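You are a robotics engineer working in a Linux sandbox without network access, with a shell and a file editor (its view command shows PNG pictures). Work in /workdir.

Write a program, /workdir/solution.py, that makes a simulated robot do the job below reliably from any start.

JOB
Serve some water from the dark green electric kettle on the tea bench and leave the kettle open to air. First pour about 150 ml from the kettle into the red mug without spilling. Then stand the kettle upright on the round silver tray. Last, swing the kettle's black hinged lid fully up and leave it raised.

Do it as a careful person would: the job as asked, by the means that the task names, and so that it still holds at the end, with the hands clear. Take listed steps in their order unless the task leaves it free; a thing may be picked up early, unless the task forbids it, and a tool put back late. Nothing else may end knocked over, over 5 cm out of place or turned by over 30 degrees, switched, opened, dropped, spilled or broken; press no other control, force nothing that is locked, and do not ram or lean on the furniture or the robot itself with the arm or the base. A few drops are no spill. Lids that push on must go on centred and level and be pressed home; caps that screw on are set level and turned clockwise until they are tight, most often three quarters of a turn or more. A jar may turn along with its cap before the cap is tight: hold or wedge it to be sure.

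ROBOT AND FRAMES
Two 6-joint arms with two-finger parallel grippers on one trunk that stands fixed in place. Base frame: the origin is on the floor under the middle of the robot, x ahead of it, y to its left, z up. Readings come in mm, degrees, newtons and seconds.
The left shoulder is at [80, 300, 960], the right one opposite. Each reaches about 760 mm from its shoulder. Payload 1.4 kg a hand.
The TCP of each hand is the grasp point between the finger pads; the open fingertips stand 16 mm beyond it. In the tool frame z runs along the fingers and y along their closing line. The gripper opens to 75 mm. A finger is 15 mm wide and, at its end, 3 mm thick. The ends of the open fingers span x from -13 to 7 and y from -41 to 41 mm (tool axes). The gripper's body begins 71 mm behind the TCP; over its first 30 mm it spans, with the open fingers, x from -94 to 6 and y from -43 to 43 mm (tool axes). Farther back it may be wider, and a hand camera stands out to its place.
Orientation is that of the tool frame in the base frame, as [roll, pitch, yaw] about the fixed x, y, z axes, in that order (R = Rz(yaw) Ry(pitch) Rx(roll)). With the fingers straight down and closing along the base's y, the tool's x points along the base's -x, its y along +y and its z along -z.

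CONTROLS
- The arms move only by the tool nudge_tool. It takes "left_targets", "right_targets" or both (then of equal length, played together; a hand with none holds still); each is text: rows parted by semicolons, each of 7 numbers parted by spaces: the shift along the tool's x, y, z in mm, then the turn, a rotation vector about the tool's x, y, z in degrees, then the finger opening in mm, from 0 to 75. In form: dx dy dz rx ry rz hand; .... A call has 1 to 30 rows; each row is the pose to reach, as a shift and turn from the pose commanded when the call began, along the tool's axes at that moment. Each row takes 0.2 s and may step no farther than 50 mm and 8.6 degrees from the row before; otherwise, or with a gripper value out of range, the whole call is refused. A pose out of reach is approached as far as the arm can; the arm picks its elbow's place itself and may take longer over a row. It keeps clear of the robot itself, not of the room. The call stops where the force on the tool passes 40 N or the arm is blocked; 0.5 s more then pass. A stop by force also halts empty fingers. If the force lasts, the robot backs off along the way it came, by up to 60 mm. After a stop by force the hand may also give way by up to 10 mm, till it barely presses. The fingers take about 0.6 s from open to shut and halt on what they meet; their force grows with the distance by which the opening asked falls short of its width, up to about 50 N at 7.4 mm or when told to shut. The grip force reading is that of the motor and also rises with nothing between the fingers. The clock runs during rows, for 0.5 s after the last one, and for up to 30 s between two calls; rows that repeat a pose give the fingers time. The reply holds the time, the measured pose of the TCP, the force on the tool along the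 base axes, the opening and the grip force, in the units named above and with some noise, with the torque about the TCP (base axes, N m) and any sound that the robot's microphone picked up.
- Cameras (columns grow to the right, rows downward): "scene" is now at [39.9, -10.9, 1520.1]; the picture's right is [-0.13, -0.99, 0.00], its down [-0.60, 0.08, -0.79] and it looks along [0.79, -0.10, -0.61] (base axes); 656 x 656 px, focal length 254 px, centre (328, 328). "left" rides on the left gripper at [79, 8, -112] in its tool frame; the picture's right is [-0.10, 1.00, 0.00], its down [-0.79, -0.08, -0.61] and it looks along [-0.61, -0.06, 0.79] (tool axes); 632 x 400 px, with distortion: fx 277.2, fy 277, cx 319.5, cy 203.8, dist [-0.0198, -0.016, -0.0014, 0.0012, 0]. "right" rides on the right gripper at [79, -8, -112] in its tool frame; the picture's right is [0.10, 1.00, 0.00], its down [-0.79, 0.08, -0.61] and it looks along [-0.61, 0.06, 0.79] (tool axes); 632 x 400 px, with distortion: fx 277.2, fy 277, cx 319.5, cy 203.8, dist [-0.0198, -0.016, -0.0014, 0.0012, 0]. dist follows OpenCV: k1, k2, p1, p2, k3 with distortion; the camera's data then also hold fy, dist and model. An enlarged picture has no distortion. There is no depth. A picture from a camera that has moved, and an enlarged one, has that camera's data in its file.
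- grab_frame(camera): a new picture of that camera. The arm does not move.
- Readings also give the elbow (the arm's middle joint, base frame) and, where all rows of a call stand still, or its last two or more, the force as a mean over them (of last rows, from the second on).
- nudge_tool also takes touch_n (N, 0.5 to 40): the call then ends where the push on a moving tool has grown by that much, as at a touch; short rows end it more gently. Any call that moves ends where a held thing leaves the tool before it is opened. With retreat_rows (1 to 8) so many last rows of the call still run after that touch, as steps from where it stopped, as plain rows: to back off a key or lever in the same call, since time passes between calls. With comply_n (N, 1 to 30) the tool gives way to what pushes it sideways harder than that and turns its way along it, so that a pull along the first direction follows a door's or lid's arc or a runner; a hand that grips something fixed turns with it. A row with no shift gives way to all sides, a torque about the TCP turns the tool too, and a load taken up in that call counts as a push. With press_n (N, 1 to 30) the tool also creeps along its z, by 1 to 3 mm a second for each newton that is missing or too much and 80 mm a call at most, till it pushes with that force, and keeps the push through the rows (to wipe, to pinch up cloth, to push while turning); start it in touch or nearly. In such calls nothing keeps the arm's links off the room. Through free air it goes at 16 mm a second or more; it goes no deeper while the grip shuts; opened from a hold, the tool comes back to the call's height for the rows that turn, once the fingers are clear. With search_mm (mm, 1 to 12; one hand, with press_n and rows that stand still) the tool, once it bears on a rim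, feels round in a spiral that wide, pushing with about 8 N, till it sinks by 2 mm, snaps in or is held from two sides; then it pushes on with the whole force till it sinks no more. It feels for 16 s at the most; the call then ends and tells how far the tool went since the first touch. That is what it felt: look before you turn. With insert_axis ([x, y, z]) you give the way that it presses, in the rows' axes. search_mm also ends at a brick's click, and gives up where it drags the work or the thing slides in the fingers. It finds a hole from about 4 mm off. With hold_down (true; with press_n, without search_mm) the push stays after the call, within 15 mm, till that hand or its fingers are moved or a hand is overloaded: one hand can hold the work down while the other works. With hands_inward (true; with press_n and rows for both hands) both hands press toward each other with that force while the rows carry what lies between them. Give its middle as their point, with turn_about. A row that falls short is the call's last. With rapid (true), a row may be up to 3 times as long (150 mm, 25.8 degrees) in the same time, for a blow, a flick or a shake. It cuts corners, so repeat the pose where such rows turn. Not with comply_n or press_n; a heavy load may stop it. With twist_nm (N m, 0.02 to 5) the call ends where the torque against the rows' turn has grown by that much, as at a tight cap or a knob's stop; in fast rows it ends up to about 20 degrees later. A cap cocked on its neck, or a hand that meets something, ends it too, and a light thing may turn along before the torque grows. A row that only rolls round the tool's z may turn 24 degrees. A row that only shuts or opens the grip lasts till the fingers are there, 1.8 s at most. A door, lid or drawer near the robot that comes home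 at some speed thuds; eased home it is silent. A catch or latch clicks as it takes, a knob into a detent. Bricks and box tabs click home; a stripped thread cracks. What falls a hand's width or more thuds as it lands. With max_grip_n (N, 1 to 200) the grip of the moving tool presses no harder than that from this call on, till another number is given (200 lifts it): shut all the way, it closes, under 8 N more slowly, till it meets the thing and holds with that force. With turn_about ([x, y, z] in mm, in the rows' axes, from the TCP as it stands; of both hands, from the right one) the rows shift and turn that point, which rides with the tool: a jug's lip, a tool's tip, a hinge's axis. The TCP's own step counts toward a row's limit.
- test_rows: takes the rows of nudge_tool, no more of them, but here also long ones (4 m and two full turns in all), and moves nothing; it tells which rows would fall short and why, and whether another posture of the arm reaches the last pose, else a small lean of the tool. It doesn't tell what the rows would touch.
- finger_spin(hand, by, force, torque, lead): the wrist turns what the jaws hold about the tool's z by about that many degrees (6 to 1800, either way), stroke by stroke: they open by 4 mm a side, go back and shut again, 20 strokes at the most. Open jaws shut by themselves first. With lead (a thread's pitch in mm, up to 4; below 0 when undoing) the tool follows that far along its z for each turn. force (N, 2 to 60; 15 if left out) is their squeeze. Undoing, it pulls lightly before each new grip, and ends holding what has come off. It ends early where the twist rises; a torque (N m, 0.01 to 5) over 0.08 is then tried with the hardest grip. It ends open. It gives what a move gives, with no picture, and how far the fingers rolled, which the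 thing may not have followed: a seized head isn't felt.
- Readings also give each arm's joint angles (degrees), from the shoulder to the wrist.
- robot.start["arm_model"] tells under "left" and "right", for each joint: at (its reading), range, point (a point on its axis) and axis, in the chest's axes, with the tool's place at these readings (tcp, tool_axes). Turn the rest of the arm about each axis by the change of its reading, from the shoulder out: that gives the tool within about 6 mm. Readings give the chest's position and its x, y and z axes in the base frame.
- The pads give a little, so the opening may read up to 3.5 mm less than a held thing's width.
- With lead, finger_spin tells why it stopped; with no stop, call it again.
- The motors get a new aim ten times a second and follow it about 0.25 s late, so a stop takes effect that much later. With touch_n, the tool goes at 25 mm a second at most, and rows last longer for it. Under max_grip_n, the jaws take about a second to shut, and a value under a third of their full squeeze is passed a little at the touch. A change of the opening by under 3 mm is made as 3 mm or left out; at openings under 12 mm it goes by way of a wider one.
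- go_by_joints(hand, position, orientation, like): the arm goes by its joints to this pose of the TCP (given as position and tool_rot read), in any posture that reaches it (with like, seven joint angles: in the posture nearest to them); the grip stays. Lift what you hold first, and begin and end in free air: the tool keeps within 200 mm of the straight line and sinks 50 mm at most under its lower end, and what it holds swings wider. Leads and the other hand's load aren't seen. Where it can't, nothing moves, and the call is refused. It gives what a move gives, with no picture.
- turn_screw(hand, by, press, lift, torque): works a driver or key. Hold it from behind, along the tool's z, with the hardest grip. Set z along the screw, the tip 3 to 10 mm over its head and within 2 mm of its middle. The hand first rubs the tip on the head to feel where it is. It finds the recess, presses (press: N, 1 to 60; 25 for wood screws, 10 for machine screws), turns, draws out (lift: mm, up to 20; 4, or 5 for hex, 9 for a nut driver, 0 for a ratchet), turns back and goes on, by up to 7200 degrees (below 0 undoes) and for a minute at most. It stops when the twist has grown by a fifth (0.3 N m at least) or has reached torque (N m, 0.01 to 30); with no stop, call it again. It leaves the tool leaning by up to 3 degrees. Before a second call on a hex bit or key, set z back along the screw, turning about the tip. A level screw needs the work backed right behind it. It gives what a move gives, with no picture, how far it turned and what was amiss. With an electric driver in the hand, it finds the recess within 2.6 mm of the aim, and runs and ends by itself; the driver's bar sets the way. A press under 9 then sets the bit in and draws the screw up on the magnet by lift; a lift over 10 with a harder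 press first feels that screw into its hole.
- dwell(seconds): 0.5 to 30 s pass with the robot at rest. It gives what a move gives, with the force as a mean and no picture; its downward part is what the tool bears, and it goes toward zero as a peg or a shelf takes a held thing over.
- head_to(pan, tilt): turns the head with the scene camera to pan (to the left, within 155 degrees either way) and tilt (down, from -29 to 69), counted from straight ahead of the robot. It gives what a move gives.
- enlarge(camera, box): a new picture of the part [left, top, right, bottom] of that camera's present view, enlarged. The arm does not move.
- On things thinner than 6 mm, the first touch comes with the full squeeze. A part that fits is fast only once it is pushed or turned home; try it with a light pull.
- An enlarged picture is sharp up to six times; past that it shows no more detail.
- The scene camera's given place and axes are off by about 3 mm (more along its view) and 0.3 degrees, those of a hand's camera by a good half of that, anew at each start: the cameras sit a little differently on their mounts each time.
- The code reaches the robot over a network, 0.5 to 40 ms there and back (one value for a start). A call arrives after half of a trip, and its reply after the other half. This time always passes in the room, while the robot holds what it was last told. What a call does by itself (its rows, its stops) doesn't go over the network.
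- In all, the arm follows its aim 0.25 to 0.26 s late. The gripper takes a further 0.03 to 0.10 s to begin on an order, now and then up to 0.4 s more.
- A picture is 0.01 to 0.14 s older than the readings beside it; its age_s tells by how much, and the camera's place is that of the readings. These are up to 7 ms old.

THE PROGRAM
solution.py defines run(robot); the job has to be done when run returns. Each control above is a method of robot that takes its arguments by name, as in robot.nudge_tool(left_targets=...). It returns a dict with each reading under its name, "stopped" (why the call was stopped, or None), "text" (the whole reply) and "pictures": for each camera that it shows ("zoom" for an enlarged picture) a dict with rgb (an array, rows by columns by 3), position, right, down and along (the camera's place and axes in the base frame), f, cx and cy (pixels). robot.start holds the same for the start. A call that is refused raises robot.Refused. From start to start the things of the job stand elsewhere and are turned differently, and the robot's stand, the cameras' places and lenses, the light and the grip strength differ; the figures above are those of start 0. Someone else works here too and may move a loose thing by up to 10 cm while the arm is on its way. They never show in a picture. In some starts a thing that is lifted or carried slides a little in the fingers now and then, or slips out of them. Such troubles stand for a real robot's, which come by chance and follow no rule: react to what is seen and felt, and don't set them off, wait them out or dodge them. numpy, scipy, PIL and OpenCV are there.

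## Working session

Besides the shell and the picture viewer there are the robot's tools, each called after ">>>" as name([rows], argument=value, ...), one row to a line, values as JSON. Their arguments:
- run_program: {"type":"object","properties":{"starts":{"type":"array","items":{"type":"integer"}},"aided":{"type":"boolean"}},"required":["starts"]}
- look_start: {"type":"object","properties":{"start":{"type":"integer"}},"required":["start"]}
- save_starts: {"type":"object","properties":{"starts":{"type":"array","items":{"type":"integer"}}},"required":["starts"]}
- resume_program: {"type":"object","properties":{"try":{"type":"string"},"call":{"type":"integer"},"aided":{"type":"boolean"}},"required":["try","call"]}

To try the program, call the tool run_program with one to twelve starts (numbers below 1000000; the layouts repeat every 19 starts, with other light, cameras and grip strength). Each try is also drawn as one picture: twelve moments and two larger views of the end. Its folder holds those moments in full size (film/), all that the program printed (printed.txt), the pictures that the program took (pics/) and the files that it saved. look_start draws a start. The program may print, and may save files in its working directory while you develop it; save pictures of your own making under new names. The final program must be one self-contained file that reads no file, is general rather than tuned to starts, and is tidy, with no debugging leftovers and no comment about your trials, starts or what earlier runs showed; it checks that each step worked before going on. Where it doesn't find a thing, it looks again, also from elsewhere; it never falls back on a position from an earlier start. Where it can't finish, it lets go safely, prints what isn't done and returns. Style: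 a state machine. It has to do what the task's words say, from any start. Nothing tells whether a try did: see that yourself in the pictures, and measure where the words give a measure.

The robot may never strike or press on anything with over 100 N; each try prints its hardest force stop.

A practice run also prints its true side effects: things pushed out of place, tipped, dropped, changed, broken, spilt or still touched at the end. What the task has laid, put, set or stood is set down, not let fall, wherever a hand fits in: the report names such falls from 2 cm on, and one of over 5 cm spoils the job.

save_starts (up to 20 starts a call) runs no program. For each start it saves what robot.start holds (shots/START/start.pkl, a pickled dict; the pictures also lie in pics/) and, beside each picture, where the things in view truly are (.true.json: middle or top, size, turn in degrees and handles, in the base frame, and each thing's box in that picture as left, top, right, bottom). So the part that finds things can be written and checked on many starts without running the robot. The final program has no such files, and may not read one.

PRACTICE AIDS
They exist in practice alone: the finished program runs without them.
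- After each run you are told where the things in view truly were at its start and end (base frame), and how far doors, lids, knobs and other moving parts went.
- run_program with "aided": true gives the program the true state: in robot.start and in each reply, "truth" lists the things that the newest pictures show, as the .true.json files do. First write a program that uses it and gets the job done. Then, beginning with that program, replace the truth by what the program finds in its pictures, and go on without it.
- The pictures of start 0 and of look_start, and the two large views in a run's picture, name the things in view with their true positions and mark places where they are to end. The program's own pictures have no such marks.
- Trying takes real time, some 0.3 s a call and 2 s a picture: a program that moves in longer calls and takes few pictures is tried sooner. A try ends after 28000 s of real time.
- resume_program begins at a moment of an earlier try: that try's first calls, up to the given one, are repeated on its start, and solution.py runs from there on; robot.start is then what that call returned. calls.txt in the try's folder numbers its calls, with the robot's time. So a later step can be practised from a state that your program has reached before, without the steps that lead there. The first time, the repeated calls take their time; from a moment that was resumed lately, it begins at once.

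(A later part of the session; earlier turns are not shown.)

```bash
cd /workdir && cat src/e_arm.py src/a_math.py
```

```text
# ---------------------------------------------------------------- arms and cameras

class Trouble(Exception):
    """A step did not go as planned."""


def enlarged(robot, camera, whole, point=None, radius=0.0):
    """A new undistorted picture of all that the view shows, or of a ball in it."""
    box = np.r_[0, 0, whole.size]
    if point is not None:
        middle, half = whole.project(point), radius * whole.f / max(50.0, apply(inv(whole.frame), point)[2])
        box = np.clip(np.r_[middle - half, middle + half], 0, np.tile(whole.size, 2))
        if min(box[2:] - box[:2]) < 16:
            raise Trouble("the %s camera does not face the work" % camera)
    return robot.enlarge(camera=camera, box=[int(v) for v in box])["pictures"]["zoom"]


class Arm:
    """One soft arm. It aims past its goal by what its load, its friction and its misread joints take away."""

    FREE, GENTLE, LOADED, CREEP = (42.0, 7.5), (14.0, 4.0), (14.0, 3.0), (5.0, 1.5)     # mm and degrees a row

    def __init__(self, robot, side):
        self.robot, self.side, self.links = robot, side, Linkage(side)
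        self.bias, self.trim = np.zeros(6), np.zeros(6)
        self.load, self.centre = np.zeros(6), np.zeros(3)       # force and couple exerted, and the point of the force
        self.grip = 75.0
        self.read(robot.start)
        self.command, self.goal = self.reading, self.joints
        self.lens = View(robot.start["pictures"][side], NOTHING)
        self.mount = inv(self.reading) @ self.lens.frame
        self.rest = np.array([50 * self.links.sign, -55, 135, 20, 0, 0])

    def read(self, reply):
        key = self.side + "_"
        self.reading = pose(Rotation.from_euler("xyz", reply[key + "tool_rot"], degrees=True).as_matrix(), reply[key + "position"])
        self.angles = self.links.from_reading(reply[key + "joint angles"])
        self.width = reply[key + "grip_width"]

    @property
    def joints(self):
        return self.angles - self.bias

    @property
    def pose(self):
        return self.links.tool(self.joints)

    @property
    def target(self):
        return self.links.tool(self.goal)

    def balls(self):
        return self.links.balls(self.joints, self.width)

    def look(self, others, point=None, radius=0.0):
        self.lens.frame = self.pose @ self.mount
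        view = View(enlarged(self.robot, self.side, self.lens, point, radius),
                    np.vstack([self.balls()[:-len(Linkage.CAMERA)], others]))
        view.frame = self.pose @ inv(self.reading) @ view.frame
        return view

    def correct(self, error):
        """Takes note that the tool truly stands at error @ pose."""
        true, joints = error @ self.pose, self.joints

        def misfit(change):
            D = inv(true) @ self.links.tool(joints + change)
            return np.r_[D[:3, 3] / 0.3, rotvec(D[:3, :3]), change / [1.5, 1.5, 1.5, 3, 3, 3]]

        change = least_squares(misfit, np.zeros(6)).x
        self.bias, self.goal = self.bias - change, self.goal + change

    def joints_for(self, T):
        q = self.links.solve(T)
        if self.links.margin(q) < 0:
            raise Trouble("a pose is out of the %s arm's reach" % self.side)
        return q

    def aim(self, q, load):
        q = q + self.bias + self.trim + self.links.offset(q, load[:3], self.centre, load[3:])
        return self.links.tool(np.clip(q, Linkage.LOW, Linkage.HIGH))

    def nudge(self, rows, **options):
        back = inv(self.command)
        text = "; ".join(" ".join("%.3f" % v for v in (*D[:3, 3], *rotvec(D[:3, :3]), self.grip))
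                         for D in (back @ T for T in rows))
        reply = self.robot.nudge_tool(**{self.side + "_targets": text}, **options)
        self.read(reply)
        self.command = rows[-1]
        short = [str(reply[key]) for key in reply if "out of reach" in key]
        if reply["stopped"] or short:
            self.command, self.goal, self.trim, self.load = self.reading, self.joints, np.zeros(6), np.zeros(6)
            raise Trouble("the %s arm stopped: %s" % (self.side, reply["stopped"] or short[0]))

    def follow(self, path, pace, load=None):
        """Runs through the joint path at the pace, easing in and out, while the load changes to the one given."""
        load = self.load if load is None else np.asarray(load, float)
        commands = [self.command] + [self.aim(q, self.load + (load - self.load) * (i + 1) / len(path)) for i, q in enumerate(path)]
        steps = [max(far / pace[0], angle / pace[1], 1e-6) for far, angle in map(gap, commands[:-1], commands[1:])]
        marks = np.concatenate([[0.0], np.cumsum(steps)])
        calls = math.ceil(marks[-1] / 27)
        for call in range(calls):
            length = marks[-1] / calls
            n = math.ceil(length) + (3 if length > 1.5 else 0)
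            speed = np.minimum(np.minimum(np.arange(1, n + 1), np.arange(n, 0, -1)), 4.0)
            rows = []
            for at in length * (call + np.cumsum(speed) / speed.sum()):
                i = min(max(int(np.searchsorted(marks, at)), 1), len(steps))
                rows.append(blend(commands[i - 1], commands[i], min(1.0, (at - marks[i - 1]) / steps[i - 1])))
            self.nudge(rows)
        self.goal, self.load = path[-1], load

    def trace(self, poses, pace, load=None):
        self.follow([self.joints_for(T) for T in poses], pace, load)

    def line(self, T, pace, load=None):
        self.trace(between(self.target, T, 10.0, 2.0), pace, load)

    def bear(self, load):
        self.follow([self.goal] * 8, self.GENTLE, load)

    def settle(self, within=2.0, tries=3):
        """Trims the aim till the joints agree with the goal."""
        for _ in range(tries):
            far, angle = gap(self.pose, self.target)
            if far < within and angle < within / 2:
                return
            self.trim += 0.7 * np.clip(self.goal - self.joints, -4, 4)
            self.follow([self.goal], self.GENTLE)

    def relax(self):
        """Stops pushing: the place where the tool has got to becomes the goal."""
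        self.trim = np.zeros(6)
        self.follow([self.joints], self.GENTLE, np.zeros(6))

    def fingers(self, opening):
        self.grip = opening
        self.nudge([self.command] * 4)

    def travel(self, goal, clearance, opening):
        """Goes to the joints by a way that keeps clear; clearance tells the gap that a set of balls leaves."""
        start = self.goal

        def gap_at(q):
            return clearance(self.links.balls(q, max(opening, self.width)))

        def leg(a, b):
            return list(np.linspace(a, b, int(np.abs(b - a).max() / 2.5) + 2)[1:])

        ends = [(q, gap_at(q) - 3) for q in (start, goal)]

        def free(a, b):
            return all(gap_at(q) > min(35, *(there + 0.5 * np.abs(q - end).max() for end, there in ends)) for q in leg(a, b))

        def stops():
            if free(start, goal):
                return []
            random = np.random.default_rng(2)
            vias = start + random.uniform(size=(400, 1)) * (goal - start) + random.normal(0, 25, (400, 6)) * random.uniform(0.2, 1.4, (400, 1))
            first, last = [], []
            for via in sorted(vias, key=lambda q: np.linalg.norm(q - start) + np.linalg.norm(q - goal)):
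                if self.links.margin(via) < 8 or gap_at(via) < 35:
                    continue
                out, home = free(start, via), free(via, goal)
                if out and home:
                    return [via]
                for pair in [[via, q] for q in last if out] + [[q, via] for q in first if home]:
                    if free(*pair):
                        return pair
                first, last = first + [via] * out, last + [via] * home
            raise Trouble("the %s arm finds no free way" % self.side)

        corners = [start, *stops(), goal]
        self.grip, self.trim = opening, np.zeros(6)
        for a, b in zip(corners, corners[1:]):
            self.follow(leg(a, b), self.FREE)


class Head:
    """The scene camera, with its height set right by things that stand on the bench."""

    def __init__(self, robot, arms):
        self.robot, self.arms, self.rise, self.whole = robot, arms, 0.0, None

    def view(self, picture, others=NOTHING):
        view = View(picture, np.vstack([arm.balls() for arm in self.arms] + [others]))
        view.frame[2, 3] += self.rise
        return view

    def wide(self):
        self.whole = self.view(self.robot.grab_frame(camera="scene")["pictures"]["scene"])
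        return self.whole

    def close(self, point, radius, others=NOTHING):
        return self.view(enlarged(self.robot, "scene", self.whole, point, radius), others)
import itertools
import math
from functools import partial

import cv2
import numpy as np
from scipy.optimize import least_squares
from scipy.spatial.distance import cdist
from scipy.spatial.transform import Rotation

# ---------------------------------------------------------------- geometry (mm, degrees, newtons)

UP = np.array([0.0, 0.0, 1.0])
NOTHING = np.zeros((0, 4))


def rot(axis, degrees):
    x, y, z = np.asarray(axis, float) / np.linalg.norm(axis)
    cross = np.array([[0, -z, y], [z, 0, -x], [-y, x, 0]])
    angle = math.radians(degrees)
    return np.eye(3) + math.sin(angle) * cross + (1 - math.cos(angle)) * cross @ cross


def rotvec(R):
    return np.degrees(Rotation.from_matrix(R).as_rotvec())


def pose(R, p):
    T = np.eye(4)
    T[:3, :3], T[:3, 3] = R, p
    return T


def shift(x=0.0, y=0.0, z=0.0):
    return pose(np.eye(3), [x, y, z])


def inv(T):
    return pose(T[:3, :3].T, -T[:3, :3].T @ T[:3, 3])


def apply(T, points):
    return np.asarray(points, float) @ T[:3, :3].T + T[:3, 3]


def heading(degrees):
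    return np.array([math.cos(math.radians(degrees)), math.sin(math.radians(degrees)), 0.0])


def bearing(v):
    return math.degrees(math.atan2(v[1], v[0]))


def wrap(degrees):
    return (degrees + 180.0) % 360.0 - 180.0


def standing(p, yaw):
    return pose(rot(UP, yaw), p)


def lean(T):
    return math.degrees(math.acos(min(1.0, max(-1.0, T[2, 2]))))


def blend(A, B, s):
    turn = Rotation.from_matrix(A[:3, :3].T @ B[:3, :3]).as_rotvec()
    return pose(A[:3, :3] @ Rotation.from_rotvec(turn * s).as_matrix(), A[:3, 3] * (1 - s) + B[:3, 3] * s)


def gap(A, B):
    cosine = (np.trace(A[:3, :3].T @ B[:3, :3]) - 1) / 2
    return np.linalg.norm(A[:3, 3] - B[:3, 3]), math.degrees(math.acos(min(1.0, max(-1.0, cosine))))


def between(A, B, step=15.0, turn=4.0):
    """Poses from just after A up to B."""
    far, angle = gap(A, B)
    n = max(1, math.ceil(far / step), math.ceil(angle / turn))
    return [blend(A, B, (i + 1) / n) for i in range(n)]


def placed(T, balls):
    """Balls, as rows of centre and radius, moved by T."""
    return np.column_stack([apply(T, balls[:, :3]), balls[:, 3]])


def room(A, B):
    """The least gap between two sets of balls."""
    return (cdist(A[:, :3], B[:, :3]) - A[:, 3:] - B[:, 3]).min()


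def sight_gaps(eye, points, balls):
    """The gap that each point's line of sight leaves to the nearest ball."""
    sight, centres = points - eye, balls[:, :3] - eye
    s = np.clip(sight @ centres.T / (sight ** 2).sum(1, keepdims=True), 0, 1)
    return (np.linalg.norm(s[..., None] * sight[:, None] - centres, axis=2) - balls[:, 3]).min(1, initial=np.inf)


def hand_axes(yaw, pitch):
    """Tool axes with the fingers along the heading yaw, pitched down, and closing horizontally."""
    return rot(UP, yaw) @ rot([0, 1, 0], pitch + 90)


class Linkage:
    """One arm's kinematics. Joints: bearing, shoulder, elbow, wrist pitch, wrist yaw, roll."""

    ROOT, UPPER, FORE, BEND, LINK, HAND, OFFSET = 20.0, 264.0, 252.3, 13.76, 74.0, 166.3, 44.0
    LOW = np.array([-148.0, -88, 2, -88, -88, -118])
    HIGH = np.array([148.0, 118, 175, 88, 88, 118])
    STIFFNESS = np.array([80.0, 80, 80, 10, 10, 10])      # N m per radian
    FINGER = np.array([[0.0, 1, 10, 9], [-4, 4, -5, 13], [-9, 8, -23, 18], [-14, 12, -43, 24], [-55, 0, -52, 32]])
    PALM = np.array([[-15.0, 40, -74, 26], [-15, -40, -74, 26], [-18, 0, -82, 38], [-62, 0, -85, 48],
                     [-44, 0, -130, 42], [-44, 0, -172, 42], [-85, 0, -166, 42]])
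    CAMERA = np.array([[42.0, 0, -110, 22], [74, 0, -118, 24], [97, 0, -127, 19]])

    def __init__(self, side):
        self.sign = 1.0 if side == "left" else -1.0
        self.base = np.array([60.0, 300.0 * self.sign, 960.0])

    def from_reading(self, a):
        return np.array([-self.sign * a[0], a[1], a[3], a[4], self.sign * (a[5] - 90), -self.sign * a[6]])

    def chain(self, q):
        """A point on each joint's axis, each axis, and the tool's pose."""
        out, left = heading(q[0]), heading(q[0] + 90)

        def along(a):
            return out * math.sin(math.radians(a)) + UP * math.cos(math.radians(a))

        shoulder = self.base + self.ROOT * out
        elbow = shoulder + self.UPPER * along(q[1])
        fore = elbow + self.FORE * along(q[1] + q[2] - self.BEND)
        link, under = along(q[1] + q[2] + q[3]), along(q[1] + q[2] + q[3] + 90)
        wrist = fore + self.LINK * link
        c, s = math.cos(math.radians(q[4])), math.sin(math.radians(q[4]))
        z, side = c * link + s * left, c * left - s * link
        c, s = math.cos(math.radians(q[5])), math.sin(math.radians(q[5]))
        x, y = c * under + s * side, c * side - s * under
        tool = pose(np.column_stack([x, y, z]), wrist + self.HAND * z + self.OFFSET * x)
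        return np.array([self.base, shoulder, elbow, fore, wrist, wrist]), np.array([UP, left, left, left, -under, z]), tool

    def tool(self, q):
        return self.chain(q)[2]

    def solve(self, T):
        """The joints for a tool pose, or None where it is too far."""
        x, z = T[:3, 0], T[:3, 2]
        w = T[:3, 3] - self.HAND * z - self.OFFSET * x - self.base
        out, left = heading(bearing(w)), heading(bearing(w) + 90)
        sine = max(-1.0, min(1.0, z @ left))
        a = math.atan2(z @ out, z[2])
        if a < -math.pi / 2:
            a += 2 * math.pi
        link, under = out * math.sin(a) + UP * math.cos(a), out * math.cos(a) - UP * math.sin(a)
        side = math.sqrt(1 - sine * sine) * left - sine * link
        r, h = w @ out - self.ROOT - self.LINK * math.sin(a), w[2] - self.LINK * math.cos(a)
        c = (r * r + h * h - self.UPPER ** 2 - self.FORE ** 2) / (2 * self.UPPER * self.FORE)
        if abs(c) > 1:
            return None
        e = math.acos(c)
        shoulder = math.degrees(math.atan2(r, h) - math.atan2(self.FORE * math.sin(e), self.UPPER + self.FORE * c))
        elbow = math.degrees(e) + self.BEND
        return np.array([bearing(w), shoulder, elbow, math.degrees(a) - shoulder - elbow,
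                         math.degrees(math.asin(sine)), math.degrees(math.atan2(x @ side, x @ under))])

    def margin(self, q):
        """Degrees left to the nearest joint limit or to the stretched elbow."""
        if q is None:
            return -99.0
        return float(min((q - self.LOW).min(), (self.HIGH - q).min(), q[2] - self.BEND - 12))

    def offset(self, q, force, point, couple=(0, 0, 0)):
        """How far beyond q the soft joints must be aimed for the tool to exert a force at a point of its own, and a couple."""
        origins, axes, tool = self.chain(q)
        torque = ((np.cross(apply(tool, point) - origins, force) / 1000 + couple) * axes).sum(1)
        return np.degrees(torque / self.STIFFNESS)

    def balls(self, q, opening):
        """The arm as balls; the camera's come last."""
        origins, _, tool = self.chain(q)
        finger = self.FINGER + [0, opening / 2, 0, 0]
        s = np.linspace(0, 1, 6)[:, None]
        links = np.vstack([origins[1] + s[3:] * (origins[2] - origins[1]), origins[2] + s[1:] * (origins[3] - origins[2])])
        return np.vstack([np.column_stack([links, np.full(len(links), 42.0)]),
                          placed(tool, np.vstack([finger, finger * [1, -1, 1, 1], self.PALM, self.CAMERA]))])

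    def arc(self, A, B):
        """Poses from A to B that swing about the arm's root and so keep the wrist's attitude."""
        a, b = (standing(self.base, self.solve(T)[0]) for T in (A, B))
        return [blend(a, b, s) @ blend(inv(a) @ A, inv(b) @ B, s) for s in np.linspace(0, 1, len(between(A, B)) + 1)[1:]]
```

```bash
cd /workdir && cat src/c_vision.py src/d_things.py
```

```text
# ---------------------------------------------------------------- fitting outlines to pictures

GREEN, RED, EDGE = range(3)     # what marks an outline: green inside it, red inside it, or any contrast


def unit(v):
    return v / (np.linalg.norm(v, axis=-1, keepdims=True) + 1e-9)


def ring(radius, z, start=0.0, end=360.0):
    a = np.radians(np.linspace(start, end, int(abs(end - start) / 4) + 2))
    return np.column_stack([radius * np.cos(a), radius * np.sin(a), np.full(len(a), float(z))])


def traced(corners, step=4.0):
    """Evenly spaced points along a chain of corners."""
    corners = np.asarray(corners, float)
    way = np.concatenate([[0.0], np.cumsum(np.linalg.norm(np.diff(corners, axis=0), axis=1))])
    n = max(2, round(way[-1] / step))
    return np.column_stack([np.interp((np.arange(n) + 0.5) * way[-1] / n, way, c) for c in corners.T])


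def outline(eye, corners, cue, inside=None, radius=0.0, step=4.0):
    """Rows of point, outward direction across the line of sight, and cue. With no inside, both flanks of a tube."""
    points = traced(corners, step)
    across = unit(np.cross(points - eye, np.gradient(points, axis=0)))
    if inside is None:
        points, across = np.vstack([points, points]), np.vstack([across, -across])
    else:
        across *= np.sign(((points - inside) * across).sum(1, keepdims=True))
    return np.column_stack([points + radius * across, across, np.full(len(points), cue)])


def flanks(eye, profile, cue):
    """The two sides of a turned body with this profile of (radius, z)."""
    r, z = traced(profile).T
    cosine = (r - np.gradient(r, z) * (z - eye[2])) / math.hypot(eye[0], eye[1])
    if np.abs(cosine).max() > 0.97:
        return np.zeros((0, 7))
    angles = [math.atan2(eye[1], eye[0]) + side * np.arccos(cosine) for side in (1, -1)]
    return np.vstack([outline(eye, np.column_stack([r * np.cos(a), r * np.sin(a), z]), cue, UP * z.mean()) for a in angles])


def rounded(eye, centre, radii):
    """The outline of an ellipsoid."""
    sight = unit((eye - centre) / radii)
    u = unit(np.cross(sight, [0.1, 0.2, 1.0]))
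    circle = ring(1, 0)
    return outline(eye, centre + radii * (circle[:, :1] * u + circle[:, 1:2] * np.cross(sight, u)), EDGE, centre, step=2.5)


def unhidden(eye, rows, solid):
    """The rows whose line of sight passes through no part of the solid."""
    points = rows[:, :3] + 1.5 * rows[:, 3:6]
    path = points[:, None] + unit(eye - points)[:, None] * np.r_[4:40:4, 40:220:9][:, None]
    return rows[~solid(path).any(1)]


def spread(shifts, turns, about=(0, 0, 0)):
    """The covariance of a pose that is unsure by these shifts along, and turns about, its own axes through a point."""
    twists = np.eye(6)
    twists[3:, :3] = np.cross(about, np.eye(3)) * math.pi / 180
    twists *= np.r_[np.broadcast_to(shifts, 3), np.broadcast_to(turns, 3)][:, None]
    return twists.T @ twists


class View:
    """A picture, its camera, and the balls (centre and radius) of what may stand in front."""

    def __init__(self, picture, balls):
        axes = np.column_stack([picture["right"], picture["down"], picture["along"]])
        self.frame = pose(Rotation.from_matrix(axes).as_matrix(), picture["position"])
        self.f, self.centre = picture["f"], np.array([picture["cx"], picture["cy"]])
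        self.size = np.array(picture["rgb"].shape[1::-1])
        self.balls = balls
        self.logs = np.log(cv2.GaussianBlur(np.asarray(picture["rgb"], np.float32), (0, 0), 0.8) + 8)
        hue = self.logs[..., 1] - self.logs[..., 0]
        hue -= np.median(np.append(hue[np.abs(hue + 0.08) < 0.2], -0.08))
        self.cues = np.dstack([np.clip((hue - 0.12) / 0.24, 0, 1), np.clip((-hue - 0.12) / 0.6, 0, 1), self.logs.mean(2)])

    def project(self, points):
        local = apply(inv(self.frame), points)
        return self.centre + self.f * local[..., :2] / np.maximum(local[..., 2:], 1.0)

    def on_level(self, pixels, z):
        """Where the pixels' rays meet the height z."""
        pixels = (np.asarray(pixels, float) - self.centre) / self.f
        rays = np.concatenate([pixels, np.ones_like(pixels[..., :1])], -1) @ self.frame[:3, :3].T
        return self.frame[:3, 3] + rays * (z - self.frame[2, 3]) / rays[..., 2:]

    def sample(self, image, points):
        uv = self.project(points).astype(np.float32)
        return cv2.remap(image, uv[..., 0], uv[..., 1], cv2.INTER_LINEAR, borderMode=cv2.BORDER_REPLICATE)

    def shows(self, points):
        uv = self.project(points)
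        return (sight_gaps(self.frame[:3, 3], points, self.balls) > 0) & ((uv > 3) & (uv < self.size - 4)).all(1)

    def edges(self, model, T, offsets):
        """The model's visible outline at the pose T, and how strongly an edge peaks at each offset across it."""
        rows = model(apply(inv(T), self.frame[:3, 3]))
        rows = rows[self.shows(apply(T, rows[:, :3]))]
        if len(rows) == 0:
            return rows, np.zeros((0, len(offsets)))
        points, across = apply(T, rows[:, :3]), rows[:, 3:6] @ T[:3, :3].T
        along = unit(np.cross(across, points - self.frame[:3, 3]))
        lines = points[:, None] + across[:, None] * offsets[:, None]
        half = max(0.7, offsets[1] - offsets[0]) * across[:, None]
        step = sum(self.sample(self.cues, lines + a * along[:, None] - half) - self.sample(self.cues, lines + a * along[:, None] + half)
                   for a in (-1.2, 0, 1.2)) / 3
        contrast = np.abs(step[..., EDGE]) + 0.4 * np.abs(step[..., GREEN]) + 0.4 * np.abs(step[..., RED])
        cue = rows[:, 6:] if offsets[-1] > 10 else EDGE       # colour finds an outline from afar, contrast places it best
        strength = np.where(cue == GREEN, step[..., GREEN], np.where(cue == RED, step[..., RED], contrast))
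        strength = cv2.GaussianBlur(np.maximum(strength, 0), (5, 1), 1.0)
        peak = (strength > np.roll(strength, 1, 1)) & (strength >= np.roll(strength, -1, 1))
        peak[:, [0, -1]] = False
        peaks = peak * strength ** 2 / (strength ** 2 + 0.15 ** 2)
        return rows, peaks / np.maximum(1.0, peaks.sum(1, keepdims=True) / max(1.5, offsets[-1] / 8))


def fit(views, model, guess, unsure, reaches=(25.0, 8.0, 3.0)):
    """The pose near the guess that lays the model's outline on the views' edges, and how many points found one of how many."""
    prior = np.linalg.inv(unsure)
    random = np.random.default_rng(1)
    twist, T, found, rows = np.zeros(6), guess, 0, []
    for reach in reaches:
        offsets = np.linspace(-reach, reach, 65 if reach > 5 else 25)
        rows, peaks = map(np.vstack, zip(*(view.edges(model, T, offsets) for view in views)))
        if len(rows) < 20:
            return guess, 0, len(rows)
        J = np.column_stack([rows[:, 3:6], np.cross(rows[:, :3], rows[:, 3:6]) * math.pi / 180])
        JJ = (J[:, :, None] * J[:, None, :]).reshape(-1, 36)
        scatter = np.linalg.inv(prior + JJ.mean(0).reshape(6, 6) * (1.5 / reach) ** 2)
        steps = random.multivariate_normal(np.zeros(6), scatter, 80 if reach > 5 else 8, check_valid="ignore")
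        steps[0] = 0
        for width in np.maximum(reach / np.array([5.0, 9.0, 16.0]), 0.6):
            kernel = np.exp(-0.5 * ((offsets[:, None] - offsets) / width) ** 2)
            masses, moments = peaks @ kernel, (peaks * offsets) @ kernel
            for _ in range(4):
                at = np.arange(len(rows)), np.clip(np.rint((steps @ J.T + reach) / (offsets[1] - offsets[0])), 0, len(offsets) - 1).astype(int)
                mass = masses[at]
                trust = 0.5 / width ** 2 / (mass + 0.2)
                normal = ((trust * mass) @ JJ).reshape(-1, 6, 6) + prior
                steps = np.linalg.solve(normal, ((trust * moments[at]) @ J - prior @ twist)[..., None])[..., 0]
        best = np.argmax(np.log(mass + 0.2).sum(1) - ((twist + steps) @ prior * (twist + steps)).sum(1))
        twist, found = twist + steps[best], int((mass[best] > 0.15).sum())
        T = T @ pose(Rotation.from_rotvec(steps[best, 3:], degrees=True).as_matrix(), steps[best, :3])
    return T, found, len(rows)

# ---------------------------------------------------------------- the things

BENCH = 920.0       # height of the bench top

# The kettle's frame stands on the middle of its foot, with x toward the handle.
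BODY = np.array([[77.5, 16.5], [69.2, 105], [60, 194]])
HANDLE = np.array([[x, 0, z] for x, z in [(64, 178), (100, 178), (111, 175), (119.5, 166.5), (123, 155), (125.7, 70),
                                          (123, 59), (115, 51), (104, 48), (78, 48)]])
BAR = np.array([123.5, 0, 126])
SPOUT = np.array([-81.5, 0, 196])
LIP = [r * heading(a) + 197 * UP for r, a in [(60.5, 140), (63.3, 156), (73.5, 168), (80, 174), (81.5, 180),
                                              (80, 186), (73.5, 192), (63.3, 204), (60.5, 220)]]
GAUGE = np.array([r * heading(a) + z * UP for r, a, z in [(76, -113, 32.5), (65, -113, 144.5), (65, -93, 144.5),
                                                          (76, -93, 32.5), (76, -113, 32.5)]])
SWITCH = np.array([[100, -10, 28], [123, -10, 28], [123, 10, 28], [100, 10, 28]]) @ rot(UP, -59).T
LID = np.vstack([ring(56.8, 200.5, -135.5, 135.5), [56.8 * heading(-135.5) + 200.5 * UP]])
KNOB, KNOB_RADII = np.array([-14.0, 0, 223]), np.array([12.5, 12.5, 7])
HINGE, LID_OPEN = np.array([59.3, 0, 199]), 82.0
KETTLE_BALLS = np.array([[0, 0, 45, 86], [0, 0, 110, 76], [0, 0, 170, 68], [-14, 0, 218, 18], [-68, 0, 186, 20],
                         [112, 0, 56, 24], [124, 0, 95, 22], [124, 0, 132, 22], [108, 0, 170, 24], [57, -96, 26, 20.0]])

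MUG_RADIUS, MUG_BORE, MUG_HEIGHT, MUG_DEPTH = 39.4, 35.6, 97.5, 92.0
ML_PER_MM = 3.9
TRAY_RADIUS, TRAY_FLOOR, TRAY_HEIGHT = 115.5, 68.5, 19.0


def lid_pose(angle):
    return shift(*HINGE) @ pose(rot([0, 1, 0], angle), np.zeros(3)) @ shift(*-HINGE)


def in_body(points):
    z = points[..., 2]
    top = np.where(points[..., 0] > -42, 199, 192)
    return (np.hypot(points[..., 0], points[..., 1]) < np.interp(z, BODY[:, 1], BODY[:, 0]) - 1.5) & (z > 0) & (z < top)


def in_kettle(points, lid):
    x, y, z = np.moveaxis(points, -1, 0)
    across, up = x - 102 + 0.03 * (z - 113), np.abs(z - 113) - 43
    handle = np.hypot(np.hypot(np.maximum(across, 0), np.maximum(up, 0)) + np.minimum(np.maximum(across, up), 0) - 22, y) < 11
    local = apply(inv(lid_pose(lid)), points)
    cover = (np.hypot(local[..., 0], local[..., 1]) < 58) & (local[..., 0] > -42) & (np.abs(local[..., 2] - 199) < 4.5)
    return in_body(points) | (handle & (x > 60)) | cover | ((((local - KNOB) / KNOB_RADII) ** 2).sum(-1) < 1)


def green_parts(eye):
    return np.vstack([flanks(eye, BODY, GREEN), outline(eye, ring(*BODY[0]), GREEN, 1e4 * UP),
                      outline(eye, ring(*BODY[2], -135, 135), GREEN, -1e4 * UP)])


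def lid_parts(eye, lid):
    T = lid_pose(lid)
    eye = apply(inv(T), eye)
    rows = np.vstack([outline(eye, LID, EDGE, 200 * UP, 3), rounded(eye, KNOB, KNOB_RADII)])
    return np.column_stack([apply(T, rows[:, :3]), rows[:, 3:6] @ T[:3, :3].T, rows[:, 6]])


def body_model(eye):
    return unhidden(eye, green_parts(eye), in_body)


def lid_model(eye, lid):
    return unhidden(eye, lid_parts(eye, lid), lambda points: in_kettle(points, lid))


def kettle_model(eye, lid=0.0):
    rows = np.vstack([green_parts(eye), lid_parts(eye, lid), outline(eye, HANDLE, EDGE, radius=11),
                      outline(eye, GAUGE, EDGE, GAUGE[:4].mean(0)), outline(eye, SWITCH, EDGE, SWITCH.mean(0), 2),
                      outline(eye, LIP, EDGE, 197 * UP, step=3)])
    return unhidden(eye, rows, lambda points: in_kettle(points, lid))


def mug_model(eye):
    near, top = bearing(eye), MUG_HEIGHT * UP
    bore = outline(eye, ring(MUG_BORE, MUG_HEIGHT), RED, top, step=2.5) * [1, 1, 1, -1, -1, -1, 1]
    return np.vstack([bore, flanks(eye, [[38.2, 8], [38.8, MUG_HEIGHT]], RED),
                      outline(eye, ring(MUG_RADIUS, MUG_HEIGHT, near + 95, near + 265), RED, top, step=2.5),
                      outline(eye, ring(38.2, 4, near - 80, near + 80), RED, top)])


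def tray_model(eye):
    return np.vstack([outline(eye, ring(TRAY_RADIUS, TRAY_HEIGHT), EDGE, TRAY_HEIGHT * UP),
                      outline(eye, ring(TRAY_FLOOR, 4), EDGE, 4 * UP, step=8)])


def agreement(view, model, T):
    """How much of the model's visible outline lies on edges, from 0 to 1."""
    offsets = np.linspace(-4, 4, 17)
    rows, peaks = view.edges(model, T, offsets)
    return (peaks @ np.exp(-0.5 * (offsets / 1.5) ** 2)).sum() / max(len(rows), 30)


def patches(view, cue, height, least, most):
    """The places at this height of the picture's green or red patches that cover so many square mm and lie within reach."""
    count, _, stats, middles = cv2.connectedComponentsWithStats((view.cues[..., cue] > 0.6).astype(np.uint8))
    found = []
    for i in range(1, count):
        place = view.on_level(middles[i], height)
        depth = apply(inv(view.frame), place)[2]
        area = stats[i, cv2.CC_STAT_AREA] * (depth / view.f) ** 2
        if depth > 0 and least < area < most and 200 < place[0] < 850 and abs(place[1]) < 650:
            found.append((area, place))
    return [place for _, place in sorted(found, key=lambda item: -item[0])]


def from_above(view, z):
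    """The picture's log brightness as a map at the height z, 2 mm a cell, and the cells' places."""
    places = np.stack(np.meshgrid(np.arange(150.0, 900, 2), np.arange(-640.0, 640, 2), [z], indexing="ij"), -1)[:, :, 0]
    return view.sample(view.cues, places)[..., EDGE], places


def round_places(view):
    """The likeliest places of a bright disc of the tray's size."""
    light, places = from_above(view, BENCH + TRAY_HEIGHT)
    light = cv2.GaussianBlur(light, (0, 0), 1.2)
    pad = int(TRAY_RADIUS / 2) + 6
    light = np.pad(light, pad, mode="edge")
    score = np.zeros(places.shape[:2], np.float32)
    for direction in ring(1, 0)[::2, :2]:
        inner, outer = (np.roll(light, -np.rint(direction * r / 2).astype(int), (0, 1))[pad:-pad, pad:-pad]
                        for r in (TRAY_RADIUS - 5, TRAY_RADIUS + 6))
        score += np.clip(inner - outer, -0.3, 0.3)
    found = []
    for _ in range(3):
        i, j = np.unravel_index(score.argmax(), score.shape)
        found.append(places[i, j])
        score[max(i - 20, 0):i + 20, max(j - 20, 0):j + 20] = -np.inf
    return found


def front_edge(view, things):
    """The bench's front edge, the first long straight line in front of the things: its inward normal and its offset."""
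    best, sides = None, np.arange(-450.0, 450, 6)
    for angle in np.arange(-16, 16.1, 0.5):
        normal, along = heading(angle), heading(angle + 90)
        offsets = np.arange(min(p @ normal for p in things) - 30, 150, -2)
        if len(offsets) < 10:
            continue
        light = view.sample(view.cues, offsets[:, None, None] * normal + sides[:, None] * along + BENCH * UP)[..., EDGE]
        steps = np.abs(np.median(light[2:] - light[:-2], axis=1))
        if best is None or (steps ** 2).sum() > best[0]:
            best = (steps ** 2).sum(), normal, offsets[1 + np.argmax(steps > min(0.12, 0.5 * steps.max()))]
    return best and best[1:]


def wall_colours(view, mug):
    """Depths below the mug's rim, and at each the blueness of the inner wall where the view shows it."""
    eye = apply(inv(mug), view.frame[:3, 3])
    depths = np.arange(4.0, MUG_DEPTH - 1)
    wall = ring(MUG_BORE, MUG_HEIGHT, bearing(eye) + 120, bearing(eye) + 240) - depths[:, None, None] * UP
    mouth = wall + (eye - wall) * ((MUG_HEIGHT - wall[..., 2:]) / (eye[2] - wall[..., 2:]))
    wall = apply(mug, wall)
    seen = (np.hypot(mouth[..., 0], mouth[..., 1]) < MUG_BORE - 1.8) & view.shows(wall.reshape(-1, 3)).reshape(wall.shape[:2])
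    logs = view.sample(view.logs, wall)
    rows = np.flatnonzero(seen.sum(1) >= 6)
    return depths[rows], np.array([np.median((logs[i, :, 2] - logs[i, :, 0])[seen[i]]) for i in rows])


def water_in(view, mug):
    """The least and the most water, in ml, that the view into the mug allows."""
    depths, blue = wall_colours(view, mug)
    if len(depths) < 20:
        return 0.0, math.inf
    steps = np.array([blue[i + 1:i + 4].mean() - blue[max(0, i - 4):i - 1].mean() for i in range(12, len(blue) - 2)])
    if steps.max() < 0.05:
        return 0.0, (MUG_DEPTH - depths[-4]) * ML_PER_MM
    i = 12 + steps.argmax()
    rises = np.maximum(np.diff(blue[i - 3:i + 3]), 0)
    water = (MUG_DEPTH - (depths[i - 3:i + 2] + 0.5) @ rises / rises.sum()) * ML_PER_MM
    return water, water


def best_fit(view, model, guesses, unsure, reaches=(25.0, 8.0, 3.0)):
    """The best of the fits from these guesses, or None where too little of its outline is found."""
    fits = [fit([view], model, guess, unsure, reaches) for guess in guesses]
    share, T = max(((found / max(total, 80), T) for T, found, total in fits), key=lambda result: result[0])
    return T if share > 0.5 else None


def around(T, distance):
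    return [shift(*distance * heading(a)) @ T for a in (45, 135, 225, 315)]


def kettle_near(view, place, lids):
    """The pose of a standing kettle near the place."""
    body = best_fit(view, body_model, around(shift(*place[:2], BENCH), 30), spread([25, 25, 6], [0.3, 0.3, 0.01]))
    if body is None:
        return None
    options = [(partial(kettle_model, lid=lid), standing(body[:3, 3], yaw)) for lid in lids for yaw in range(0, 360, 5)]
    options.sort(key=lambda option: -agreement(view, *option))
    return best_fit(view, options[0][0], [T for _, T in options[:3]], spread([5, 5, 6], [1, 1, 4]), (8.0, 3.0))


def lid_angle(view, kettle):
    return max(range(0, int(LID_OPEN) + 7, 2), key=lambda lid: agreement(view, partial(lid_model, lid=lid), kettle))
```

```bash
cd /workdir && cat src/y_dev.py && cat dev/vlib.py && ls dev runs
```

```text
import pickle, inspect, time, traceback
np.set_printoptions(precision=1, suppress=True, linewidth=220)
MODEL = {"kettle c": (29, 0, 98), "kettle h": (122.6, 0, 113), "kettle lid c": (1, 0.5, 199), "kettle lid h": (-15, 0, 222),
         "kettle lid p": (59.3, 0, 199), "ax": (59.3, 100, 199), "kettle switch c": (53, -96.7, 22), "kettle switch h": (56, -101, 26), "kettle switch p": (34.2, -63, 22)}
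D = {"n": 0, "calls": 0, "clock": 0, "fits": 0}

def thing(name):
    t = [x for x in D.get("truth") or [] if x["name"] == name and "centre" in x]
    return t[0] if t else None

def true_kettle():
    p = {}
    for x in D.get("truth") or []:
        if x["name"].startswith("kettle") and "centre" in x:
            p[x["name"] + " c"] = x["centre"]
            p[x["name"] + " h"] = x["handles"][0]
            if "pivot" in x:
                p[x["name"] + " p"] = x["pivot"]
            if x["name"] == "kettle lid":
                p["ax"] = np.array(x["pivot"]) + 100 * np.array(x["axis"])
                if abs(x["now"]) > 1:
                    del p["kettle lid c"], p["kettle lid h"]
    if len(p) < 4:
        return None
    A = np.array([MODEL[k] for k in p], float)
    B = np.array([p[k] for k in p], float)
    R = Rotation.align_vectors(B - B.mean(0), A - A.mean(0))[0].as_matrix()
    return pose(R, B.mean(0) - R @ A.mean(0))

def true_mug():
    m = thing("mug")
    return None if m is None else np.array(m["centre"]) - 19.5 * heading(m["yaw"]) - 49 * UP

def say(*a):
    print("%4d %5.1f" % (D["calls"], D["clock"]), *a, file=LOG, flush=True)

def kdesc():
    K = true_kettle()
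    if K is None: return ""
    lid = thing("kettle lid")
    return "trueK %s yaw %.0f lean %.1f lid %s" % (K[:3, 3], bearing(K[:, 0]), lean(K), lid and lid["now"])

class Spy:
    def __init__(self, robot):
        self.r, self.start, self.Refused = robot, robot.start, robot.Refused
        D["truth"] = robot.start.get("truth")
    def __getattr__(self, name):
        def call(**k):
            D["calls"] += 1
            r = getattr(self.r, name)(**k)
            D["clock"] = r.get("clock", D["clock"])
            if r.get("truth"):
                names = {x["name"] for x in r["truth"]}
                D["truth"] = r["truth"] + [x for x in D["truth"] if x["name"] not in names and not x["name"].startswith("kettle")]
            if r.get("heard"): say("heard", r["heard"])
            if r.get("stopped"): say("STOPPED", r["stopped"])
            D["reply"] = r
            return r
        return call

_View_init = View.__init__
def _vi(self, picture, balls):
    _View_init(self, picture, balls); self.rgb, self.call = picture["rgb"], D["calls"]; self.png = cv2.imencode(".png", np.asarray(picture["rgb"]))[1]
View.__init__ = _vi

def overlay(view, model, T):
    im = getattr(view, "im", None)
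    if im is None: im = view.im = (255 * (np.asarray(view.rgb) / 255.) ** 0.75).astype(np.uint8)[:, :, ::-1].copy()
    off = np.linspace(-3, 3, 25)
    rows, peaks = view.edges(model, T, off)
    if len(rows):
        for (u, v), o in zip(view.project(apply(T, rows[:, :3])), (peaks @ np.exp(-0.5 * (off / 0.6) ** 2)) > 0.15):
            cv2.circle(im, (int(round(u * 4)), int(round(v * 4))), 4, (0, 255, 255) if o else (255, 0, 255), -1, cv2.LINE_AA, 2)
    cv2.imwrite("fit_%03d.jpg" % view.call, im)

_fit = fit
def fit(*a, **k):
    r = _fit(*a, **k); D.setdefault("last", []).append(r); return r

_best_fit = best_fit
def best_fit(view, model, guesses, *a, **k):
    D["last"] = []
    T = _best_fit(view, model, guesses, *a, **k)
    B, found, total = max(D["last"], key=lambda r: r[1] / max(r[2], 80))
    name = getattr(model, "__name__", "kettle_model")[:-6]
    extra = ""
    if name == "kettle" and true_kettle() is not None:
        E = inv(true_kettle()) @ B
        extra = "vs true %s %s" % (apply(B, BAR) - apply(true_kettle(), BAR), rotvec(E[:3, :3]))
    if name == "mug" and true_mug() is not None:
        extra = "vs true %s" % (B[:3, 3] - true_mug())
    say("  fit", inspect.stack()[1].function, name, "%d/%d" % (found, total), "FAIL" if T is None else "", B[:3, 3], "moved %.0f/%.1f" % gap(guesses[0], B), extra)
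    if name != "body": overlay(view, model, B)
    D.setdefault("dump", []).append(dict(call=view.call, who=inspect.stack()[1].function, name=name, lid=getattr(model, "keywords", {}).get("lid", 0), guesses=guesses, a=a, T=B, found=found, total=total,
        K=true_kettle(), mug=true_mug(), tray=thing("serving tray") and thing("serving tray")["centre"], frame=view.frame.copy(), f=view.f, centre=view.centre, balls=view.balls, png=view.png))
    return T
_water_in = water_in
def water_in(view, mug):
    r = _water_in(view, mug); j = D["job"]
    K, m = true_kettle(), true_mug()
    say("  WATER tilt %.1f" % j.tipping, np.array(r), "" if K is None or m is None else "lean %.1f spout %s" % (lean(K), rot(UP, -bearing(-K[:, 0] + K[:, 2])) @ (apply(K, SPOUT) - m)),
        "err", j.right.pose[:3, 3] - j.right.target[:3, 3])
    return r

def traced_call(cls, name, after=None):
    f = getattr(cls, name)
    def g(self, *a, **k):
        if after is None: say("==", name, kdesc())
        r = f(self, *a, **k)
        if after: after(self, *a)
        return r
    g.__name__ = name
    setattr(cls, name, g)

def armdesc(arm):
    return "%s pos %s err %s dq %s lag %.0f w %.1f load %s" % (arm.side, arm.pose[:3, 3], arm.pose[:3, 3] - arm.target[:3, 3], arm.joints - arm.goal, gap(arm.pose, arm.command)[0], arm.width, arm.load[:3])

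for name in "prepare survey turn take carry aim pour place open_lid recover".split():
    traced_call(Job, name)
traced_call(Arm, "follow", lambda arm, *a: say("    mv", armdesc(arm), kdesc() if arm in D["job"].engaged else ""))
traced_call(Arm, "fingers", lambda arm, o: say("  fingers", o, armdesc(arm), kdesc()))
traced_call(Arm, "correct", lambda arm, e: say("  correct", arm.side, "bias", arm.bias))

def run(robot):
    global LOG
    LOG = open("log.txt", "w")
    D.update(calls=0, clock=0, dump=[])
    job = D["job"] = Job(Spy(robot))
    try:
        job.run()
    except SystemExit:
        pass
    except Exception:
        traceback.print_exc(file=LOG); print("CRASH", traceback.format_exc()[-300:])
    say("end", kdesc())
    pickle.dump(D.get("dump"), open("dump.pkl", "wb"))
import pickle,sys,json,glob,os,time
for f in ('a_math','c_vision','d_things','e_arm','f_plan'):
    if os.path.exists('/workdir/src/%s.py'%f): exec(open('/workdir/src/%s.py'%f).read())
np.set_printoptions(precision=1,suppress=True,linewidth=200)
NONE=np.zeros((0,4))
def loadpic(f):
    c=json.load(open(f+'.json')); c['rgb']=cv2.imread(f+'.png')[:,:,::-1].copy()
    if 'dist' in c:
        Km=np.array([[c['f'],0,c['cx']],[0,c['fy'],c['cy']],[0,0,1]]); K2=Km.copy(); K2[1,1]=c['f']
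        c['rgb']=cv2.undistort(c['rgb'],Km,np.array(c['dist'],float),None,K2)
    return c
def overlay(pic,view,items,S=1,gamma=0.7):
    im=cv2.resize((255*(pic['rgb']/255.)**gamma).astype(np.uint8)[:,:,::-1],None,fx=S,fy=S,interpolation=cv2.INTER_CUBIC)
    for model,T,*col in items:
        off=np.linspace(-3,3,25)
        rows,peaks=view.edges(model,T,off)
        ok=(peaks@np.exp(-0.5*(off/0.6)**2))>0.15
        for (u,v),o in zip((view.project(apply(T,rows[:,:3]))+.5)*S-.5,ok):
            cv2.circle(im,(int(round(u*4)),int(round(v*4))),4,col[0] if col else (0,255,255) if o else (255,0,255),-1,cv2.LINE_AA,2)
    return im
def sheet(ims,cols,w,out='/tmp/m.png'):
    ims=[cv2.resize(i,(w,int(i.shape[0]*w/i.shape[1])),interpolation=cv2.INTER_AREA) for i in ims]
    rows=[ims[j:j+cols] for j in range(0,len(ims),cols)]
    hs=[max(i.shape[0] for i in r) for r in rows]
    W=np.zeros((sum(hs),cols*w,3),np.uint8)
    for j,r in enumerate(rows):
        for k,i in enumerate(r): W[sum(hs[:j]):sum(hs[:j])+i.shape[0],k*w:k*w+w]=i
    cv2.imwrite(out,W)
def diff(A,B):
    D=inv(A)@B
    return np.r_[D[:3,3],rotvec(D[:3,:3])]
def plot(curves,xr,yr,W=900,H=400,gx=10,gy=0.05):
    im=np.full((H,W,3),255,np.uint8)
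    X=lambda x:int((x-xr[0])/(xr[1]-xr[0])*W); Y=lambda y:int(H-(y-yr[0])/(yr[1]-yr[0])*H)
    for x in np.arange(math.ceil(xr[0]/gx)*gx,xr[1],gx): cv2.line(im,(X(x),0),(X(x),H),(220,)*3); cv2.putText(im,'%g'%x,(X(x),H-4),0,.4,(0,0,0))
    for y in np.arange(math.ceil(yr[0]/gy)*gy,yr[1],gy): cv2.line(im,(0,Y(y)),(W,Y(y)),(220,)*3); cv2.putText(im,'%.2f'%y,(0,Y(y)),0,.4,(0,0,0))
    for i,(x,y) in enumerate(curves):
        col=cv2.cvtColor(np.uint8([[[int(150*i/max(1,len(curves)-1)),255,200]]]),cv2.COLOR_HSV2BGR)[0,0].tolist()
        cv2.polylines(im,[np.array([[X(a),Y(b)] for a,b in zip(x,y)],np.int32)],False,col,1,cv2.LINE_AA)
    return im
def dumpview(e):
    v=View(dict(rgb=cv2.imdecode(e['png'],1),right=e['frame'][:3,0],down=e['frame'][:3,1],along=e['frame'][:3,2],position=e['frame'][:3,3],f=e['f'],cx=e['centre'][0],cy=e['centre'][1]),e['balls'])
    v.rgb=cv2.imdecode(e['png'],1); return v
def dumps(pat):
    for f in sorted(glob.glob('/workdir/runs/'+pat+'/dump.pkl')): yield f.split('/')[-2],pickle.load(open(f,'rb'))
def residuals(v,model,T,reach=5):
    off=np.linspace(-reach,reach,int(reach*8)+1); rows,peaks=v.edges(model,T,off)
    w=peaks*np.exp(-0.5*(off/3)**2); i=w.argmax(1); ok=peaks[np.arange(len(i)),i]>0.2
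    return rows,np.where(ok,off[i],np.nan)
dev:
ana.py
base.py
bundle.py
bundle2.py
bundle3.py
c1.py
c2.py
c3.py
e1.py
e10.py
e11.py
e12.py
e13.py
e2.py
e3.py
e4.py
e5.py
e6.py
e7.py
e8.py
e8lib.py
e9.py
e9b.py
embed.py
exp_lib.py
hold1.py
lay.py
old_arm.py
old_math.py
ov0.py
ov1.py
plan1.py
plan2.py
t1.py
t2.py
t3.py
t4.py
t5.py
t6.py
t7.py
t8.py
t9.py
vlib.py

runs:
002_start1
003_start1
003_start4
003_start5
004_start1
005_start1
006_start1
007_start1
008_start1
009_start1
010_start1
011_start3
012_start1
013_start1
014_start1
015_start1
016_start1
017_start1
018_start1
019_start1
020_start1
021_start1
022_start1
023_start1
024_start1
025_start19
025_start21
025_start22
025_start23
025_start24
025_start26
025_start28
025_start31
025_start32
025_start33
026_start26
027_start1
028_start1
028_start16
028_start2
```

```bash
cd /workdir && ls runs/028_start1 runs/028_start16 | head -80; grep -v "  mv" runs/028_start16/log.txt | cut -c1-220; cat runs/028_start2/printed.txt | tail -20
```

```text
runs/028_start1:
calls.txt
dump.pkl
film
film.png
fit_005.jpg
fit_006.jpg
fit_007.jpg
fit_013.jpg
fit_016.jpg
fit_023.jpg
fit_025.jpg
fit_032.jpg
fit_034.jpg
fit_036.jpg
fit_038.jpg
fit_040.jpg
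fit_043.jpg
fit_046.jpg
fit_049.jpg
fit_052.jpg
fit_055.jpg
fit_058.jpg
fit_061.jpg
fit_064.jpg
fit_067.jpg
fit_070.jpg
fit_073.jpg
fit_076.jpg
fit_079.jpg
fit_082.jpg
fit_085.jpg
fit_088.jpg
fit_091.jpg
fit_094.jpg
fit_097.jpg
fit_101.jpg
fit_105.jpg
fit_108.jpg
fit_120.jpg
fit_121.jpg
fit_122.jpg
fit_126.jpg
fit_129.jpg
fit_137.jpg
fit_142.jpg
fit_169.jpg
fit_170.jpg
fit_171.jpg
fit_175.jpg
fit_178.jpg
fit_185.jpg
fit_187.jpg
fit_212.jpg
fit_213.jpg
fit_214.jpg
log.txt
pics
printed.txt
solution.py

runs/028_start16:
calls.txt
dump.pkl
film
film.png
fit_005.jpg
fit_006.jpg
fit_007.jpg
fit_008.jpg
fit_011.jpg
fit_016.jpg
fit_019.jpg
fit_027.jpg
fit_029.jpg
fit_035.jpg
fit_038.jpg
log.txt
pics
printed.txt
   0   0.0 == prepare trueK [550.1 177.8 920. ] yaw -90 lean 0.0 lid -0.0
   2   7.5 == survey trueK [550.3 177.8 920. ] yaw -90 lean 0.0 lid -0.0
   5   8.7   fit kettle_near body 129/194  [543.9 178.6 929. ] moved 19/0.2 
   5   8.7   fit kettle_near kettle 416/523  [545.1 179.2 927.3] moved 2/0.3 vs true [-4.   1.5  7.4] [-0.1 -0.1  0.4]
   6   8.7   fit find_mug mug 98/205 FAIL [ 522.3 -313.8  919.7] moved 25/1.3 vs true [-1.1  0.1 -0.3]
   7   8.7   fit find_mug mug 68/205 FAIL [759.8 386.6 919.7] moved 21/0.4 vs true [236.5 700.5  -0.3]
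   8   8.7   fit find_tray tray 230/235  [545.2 -60.1 922.9] moved 3/0.5 
  11  11.2   fit find_mug mug 114/205  [ 518.9 -313.   924.8] moved 23/0.3 vs true [-4.5  1.   4.8]
  11  11.2 == take trueK [550.3 177.8 920. ] yaw -90 lean 0.0 lid -0.0
  16  19.3   fit grasp kettle 159/254  [550.6 176.5 915. ] moved 8/5.8 vs true [ 7.6  1.7 -2.2] [-5.  -1.5 -2. ]
  16  19.3   correct right bias [-1.2  1.8 -5.6  6.2  0.7  1. ]
  19  22.3   fit grasp kettle 115/184  [543.6 177.5 917.2] moved 4/3.7 vs true [-4.6 -1.1 -3.6] [-2.8  0.3 -1.9]
  19  22.3   correct right bias [-1.   2.  -7.   9.3 -1.1  2.8]
  22  26.6   fingers 0.0 right pos [ 557.5   57.8 1040.8] err [-2.1  2.1 -5.2] dq [ 0.2  0.   0.2  1.   0.6 -0.8] lag 20 w 21.9 load [0. 0. 0.] trueK [550.4 177.8 920.1] yaw -89 lean 0.2 lid -0.0
  27  35.4   fit check_load kettle 292/351  [457.1 143.9 961.2] moved 20/12.5 vs true [-1.9  1.2 -3.4] [ 0.   0.6 -0.2]
  27  35.4 == carry trueK [458.  141.9 963.4] yaw -119 lean 5.3 lid -0.0
  29  35.4   fit find_mug mug 114/205  [ 518.9 -312.9  924.8] moved 23/0.3 vs true [-4.5  1.   4.8]
  32  46.8 == aim trueK [ 281.2 -411.3 1106.8] yaw -161 lean 38.6 lid -0.0
  35  53.7   fit mug_in mug 110/205  [ 518.6 -312.2  954.9] moved 36/3.6 vs true [-4.8  1.8 34.9]
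  35  53.7   fit aim kettle 17/99 FAIL [ 307.3 -404.3 1123.7] moved 5/2.8 vs true [24.4 19.2 16.7] [ 2.1 -0.8 -3.6]
  35  53.7 == pour trueK [ 281.1 -411.  1106.7] yaw -161 lean 38.6 lid -0.0
  38  56.9   fit mug_in mug 153/205  [ 518.8 -312.5  958.4] moved 4/2.1 vs true [-4.6  1.4 38.4]
  38  56.9   fit pour kettle 49/124 FAIL [ 292.5 -393.8 1009.7] moved 26/6.2 vs true [  1.   23.4 -36.5] [-1.2  1.  -5.3]
  38  56.9 == recover trueK [ 286.  -409.9 1045.7] yaw -160 lean 39.0 lid -0.0
  38  56.9 end trueK [ 286.  -409.9 1045.7] yaw -160 lean 39.0 lid -0.0
Trouble in open_lid: the left arm stopped: stopped in row 10 (left hand): the arm was blocked; the commanded pose is now the measured one
```

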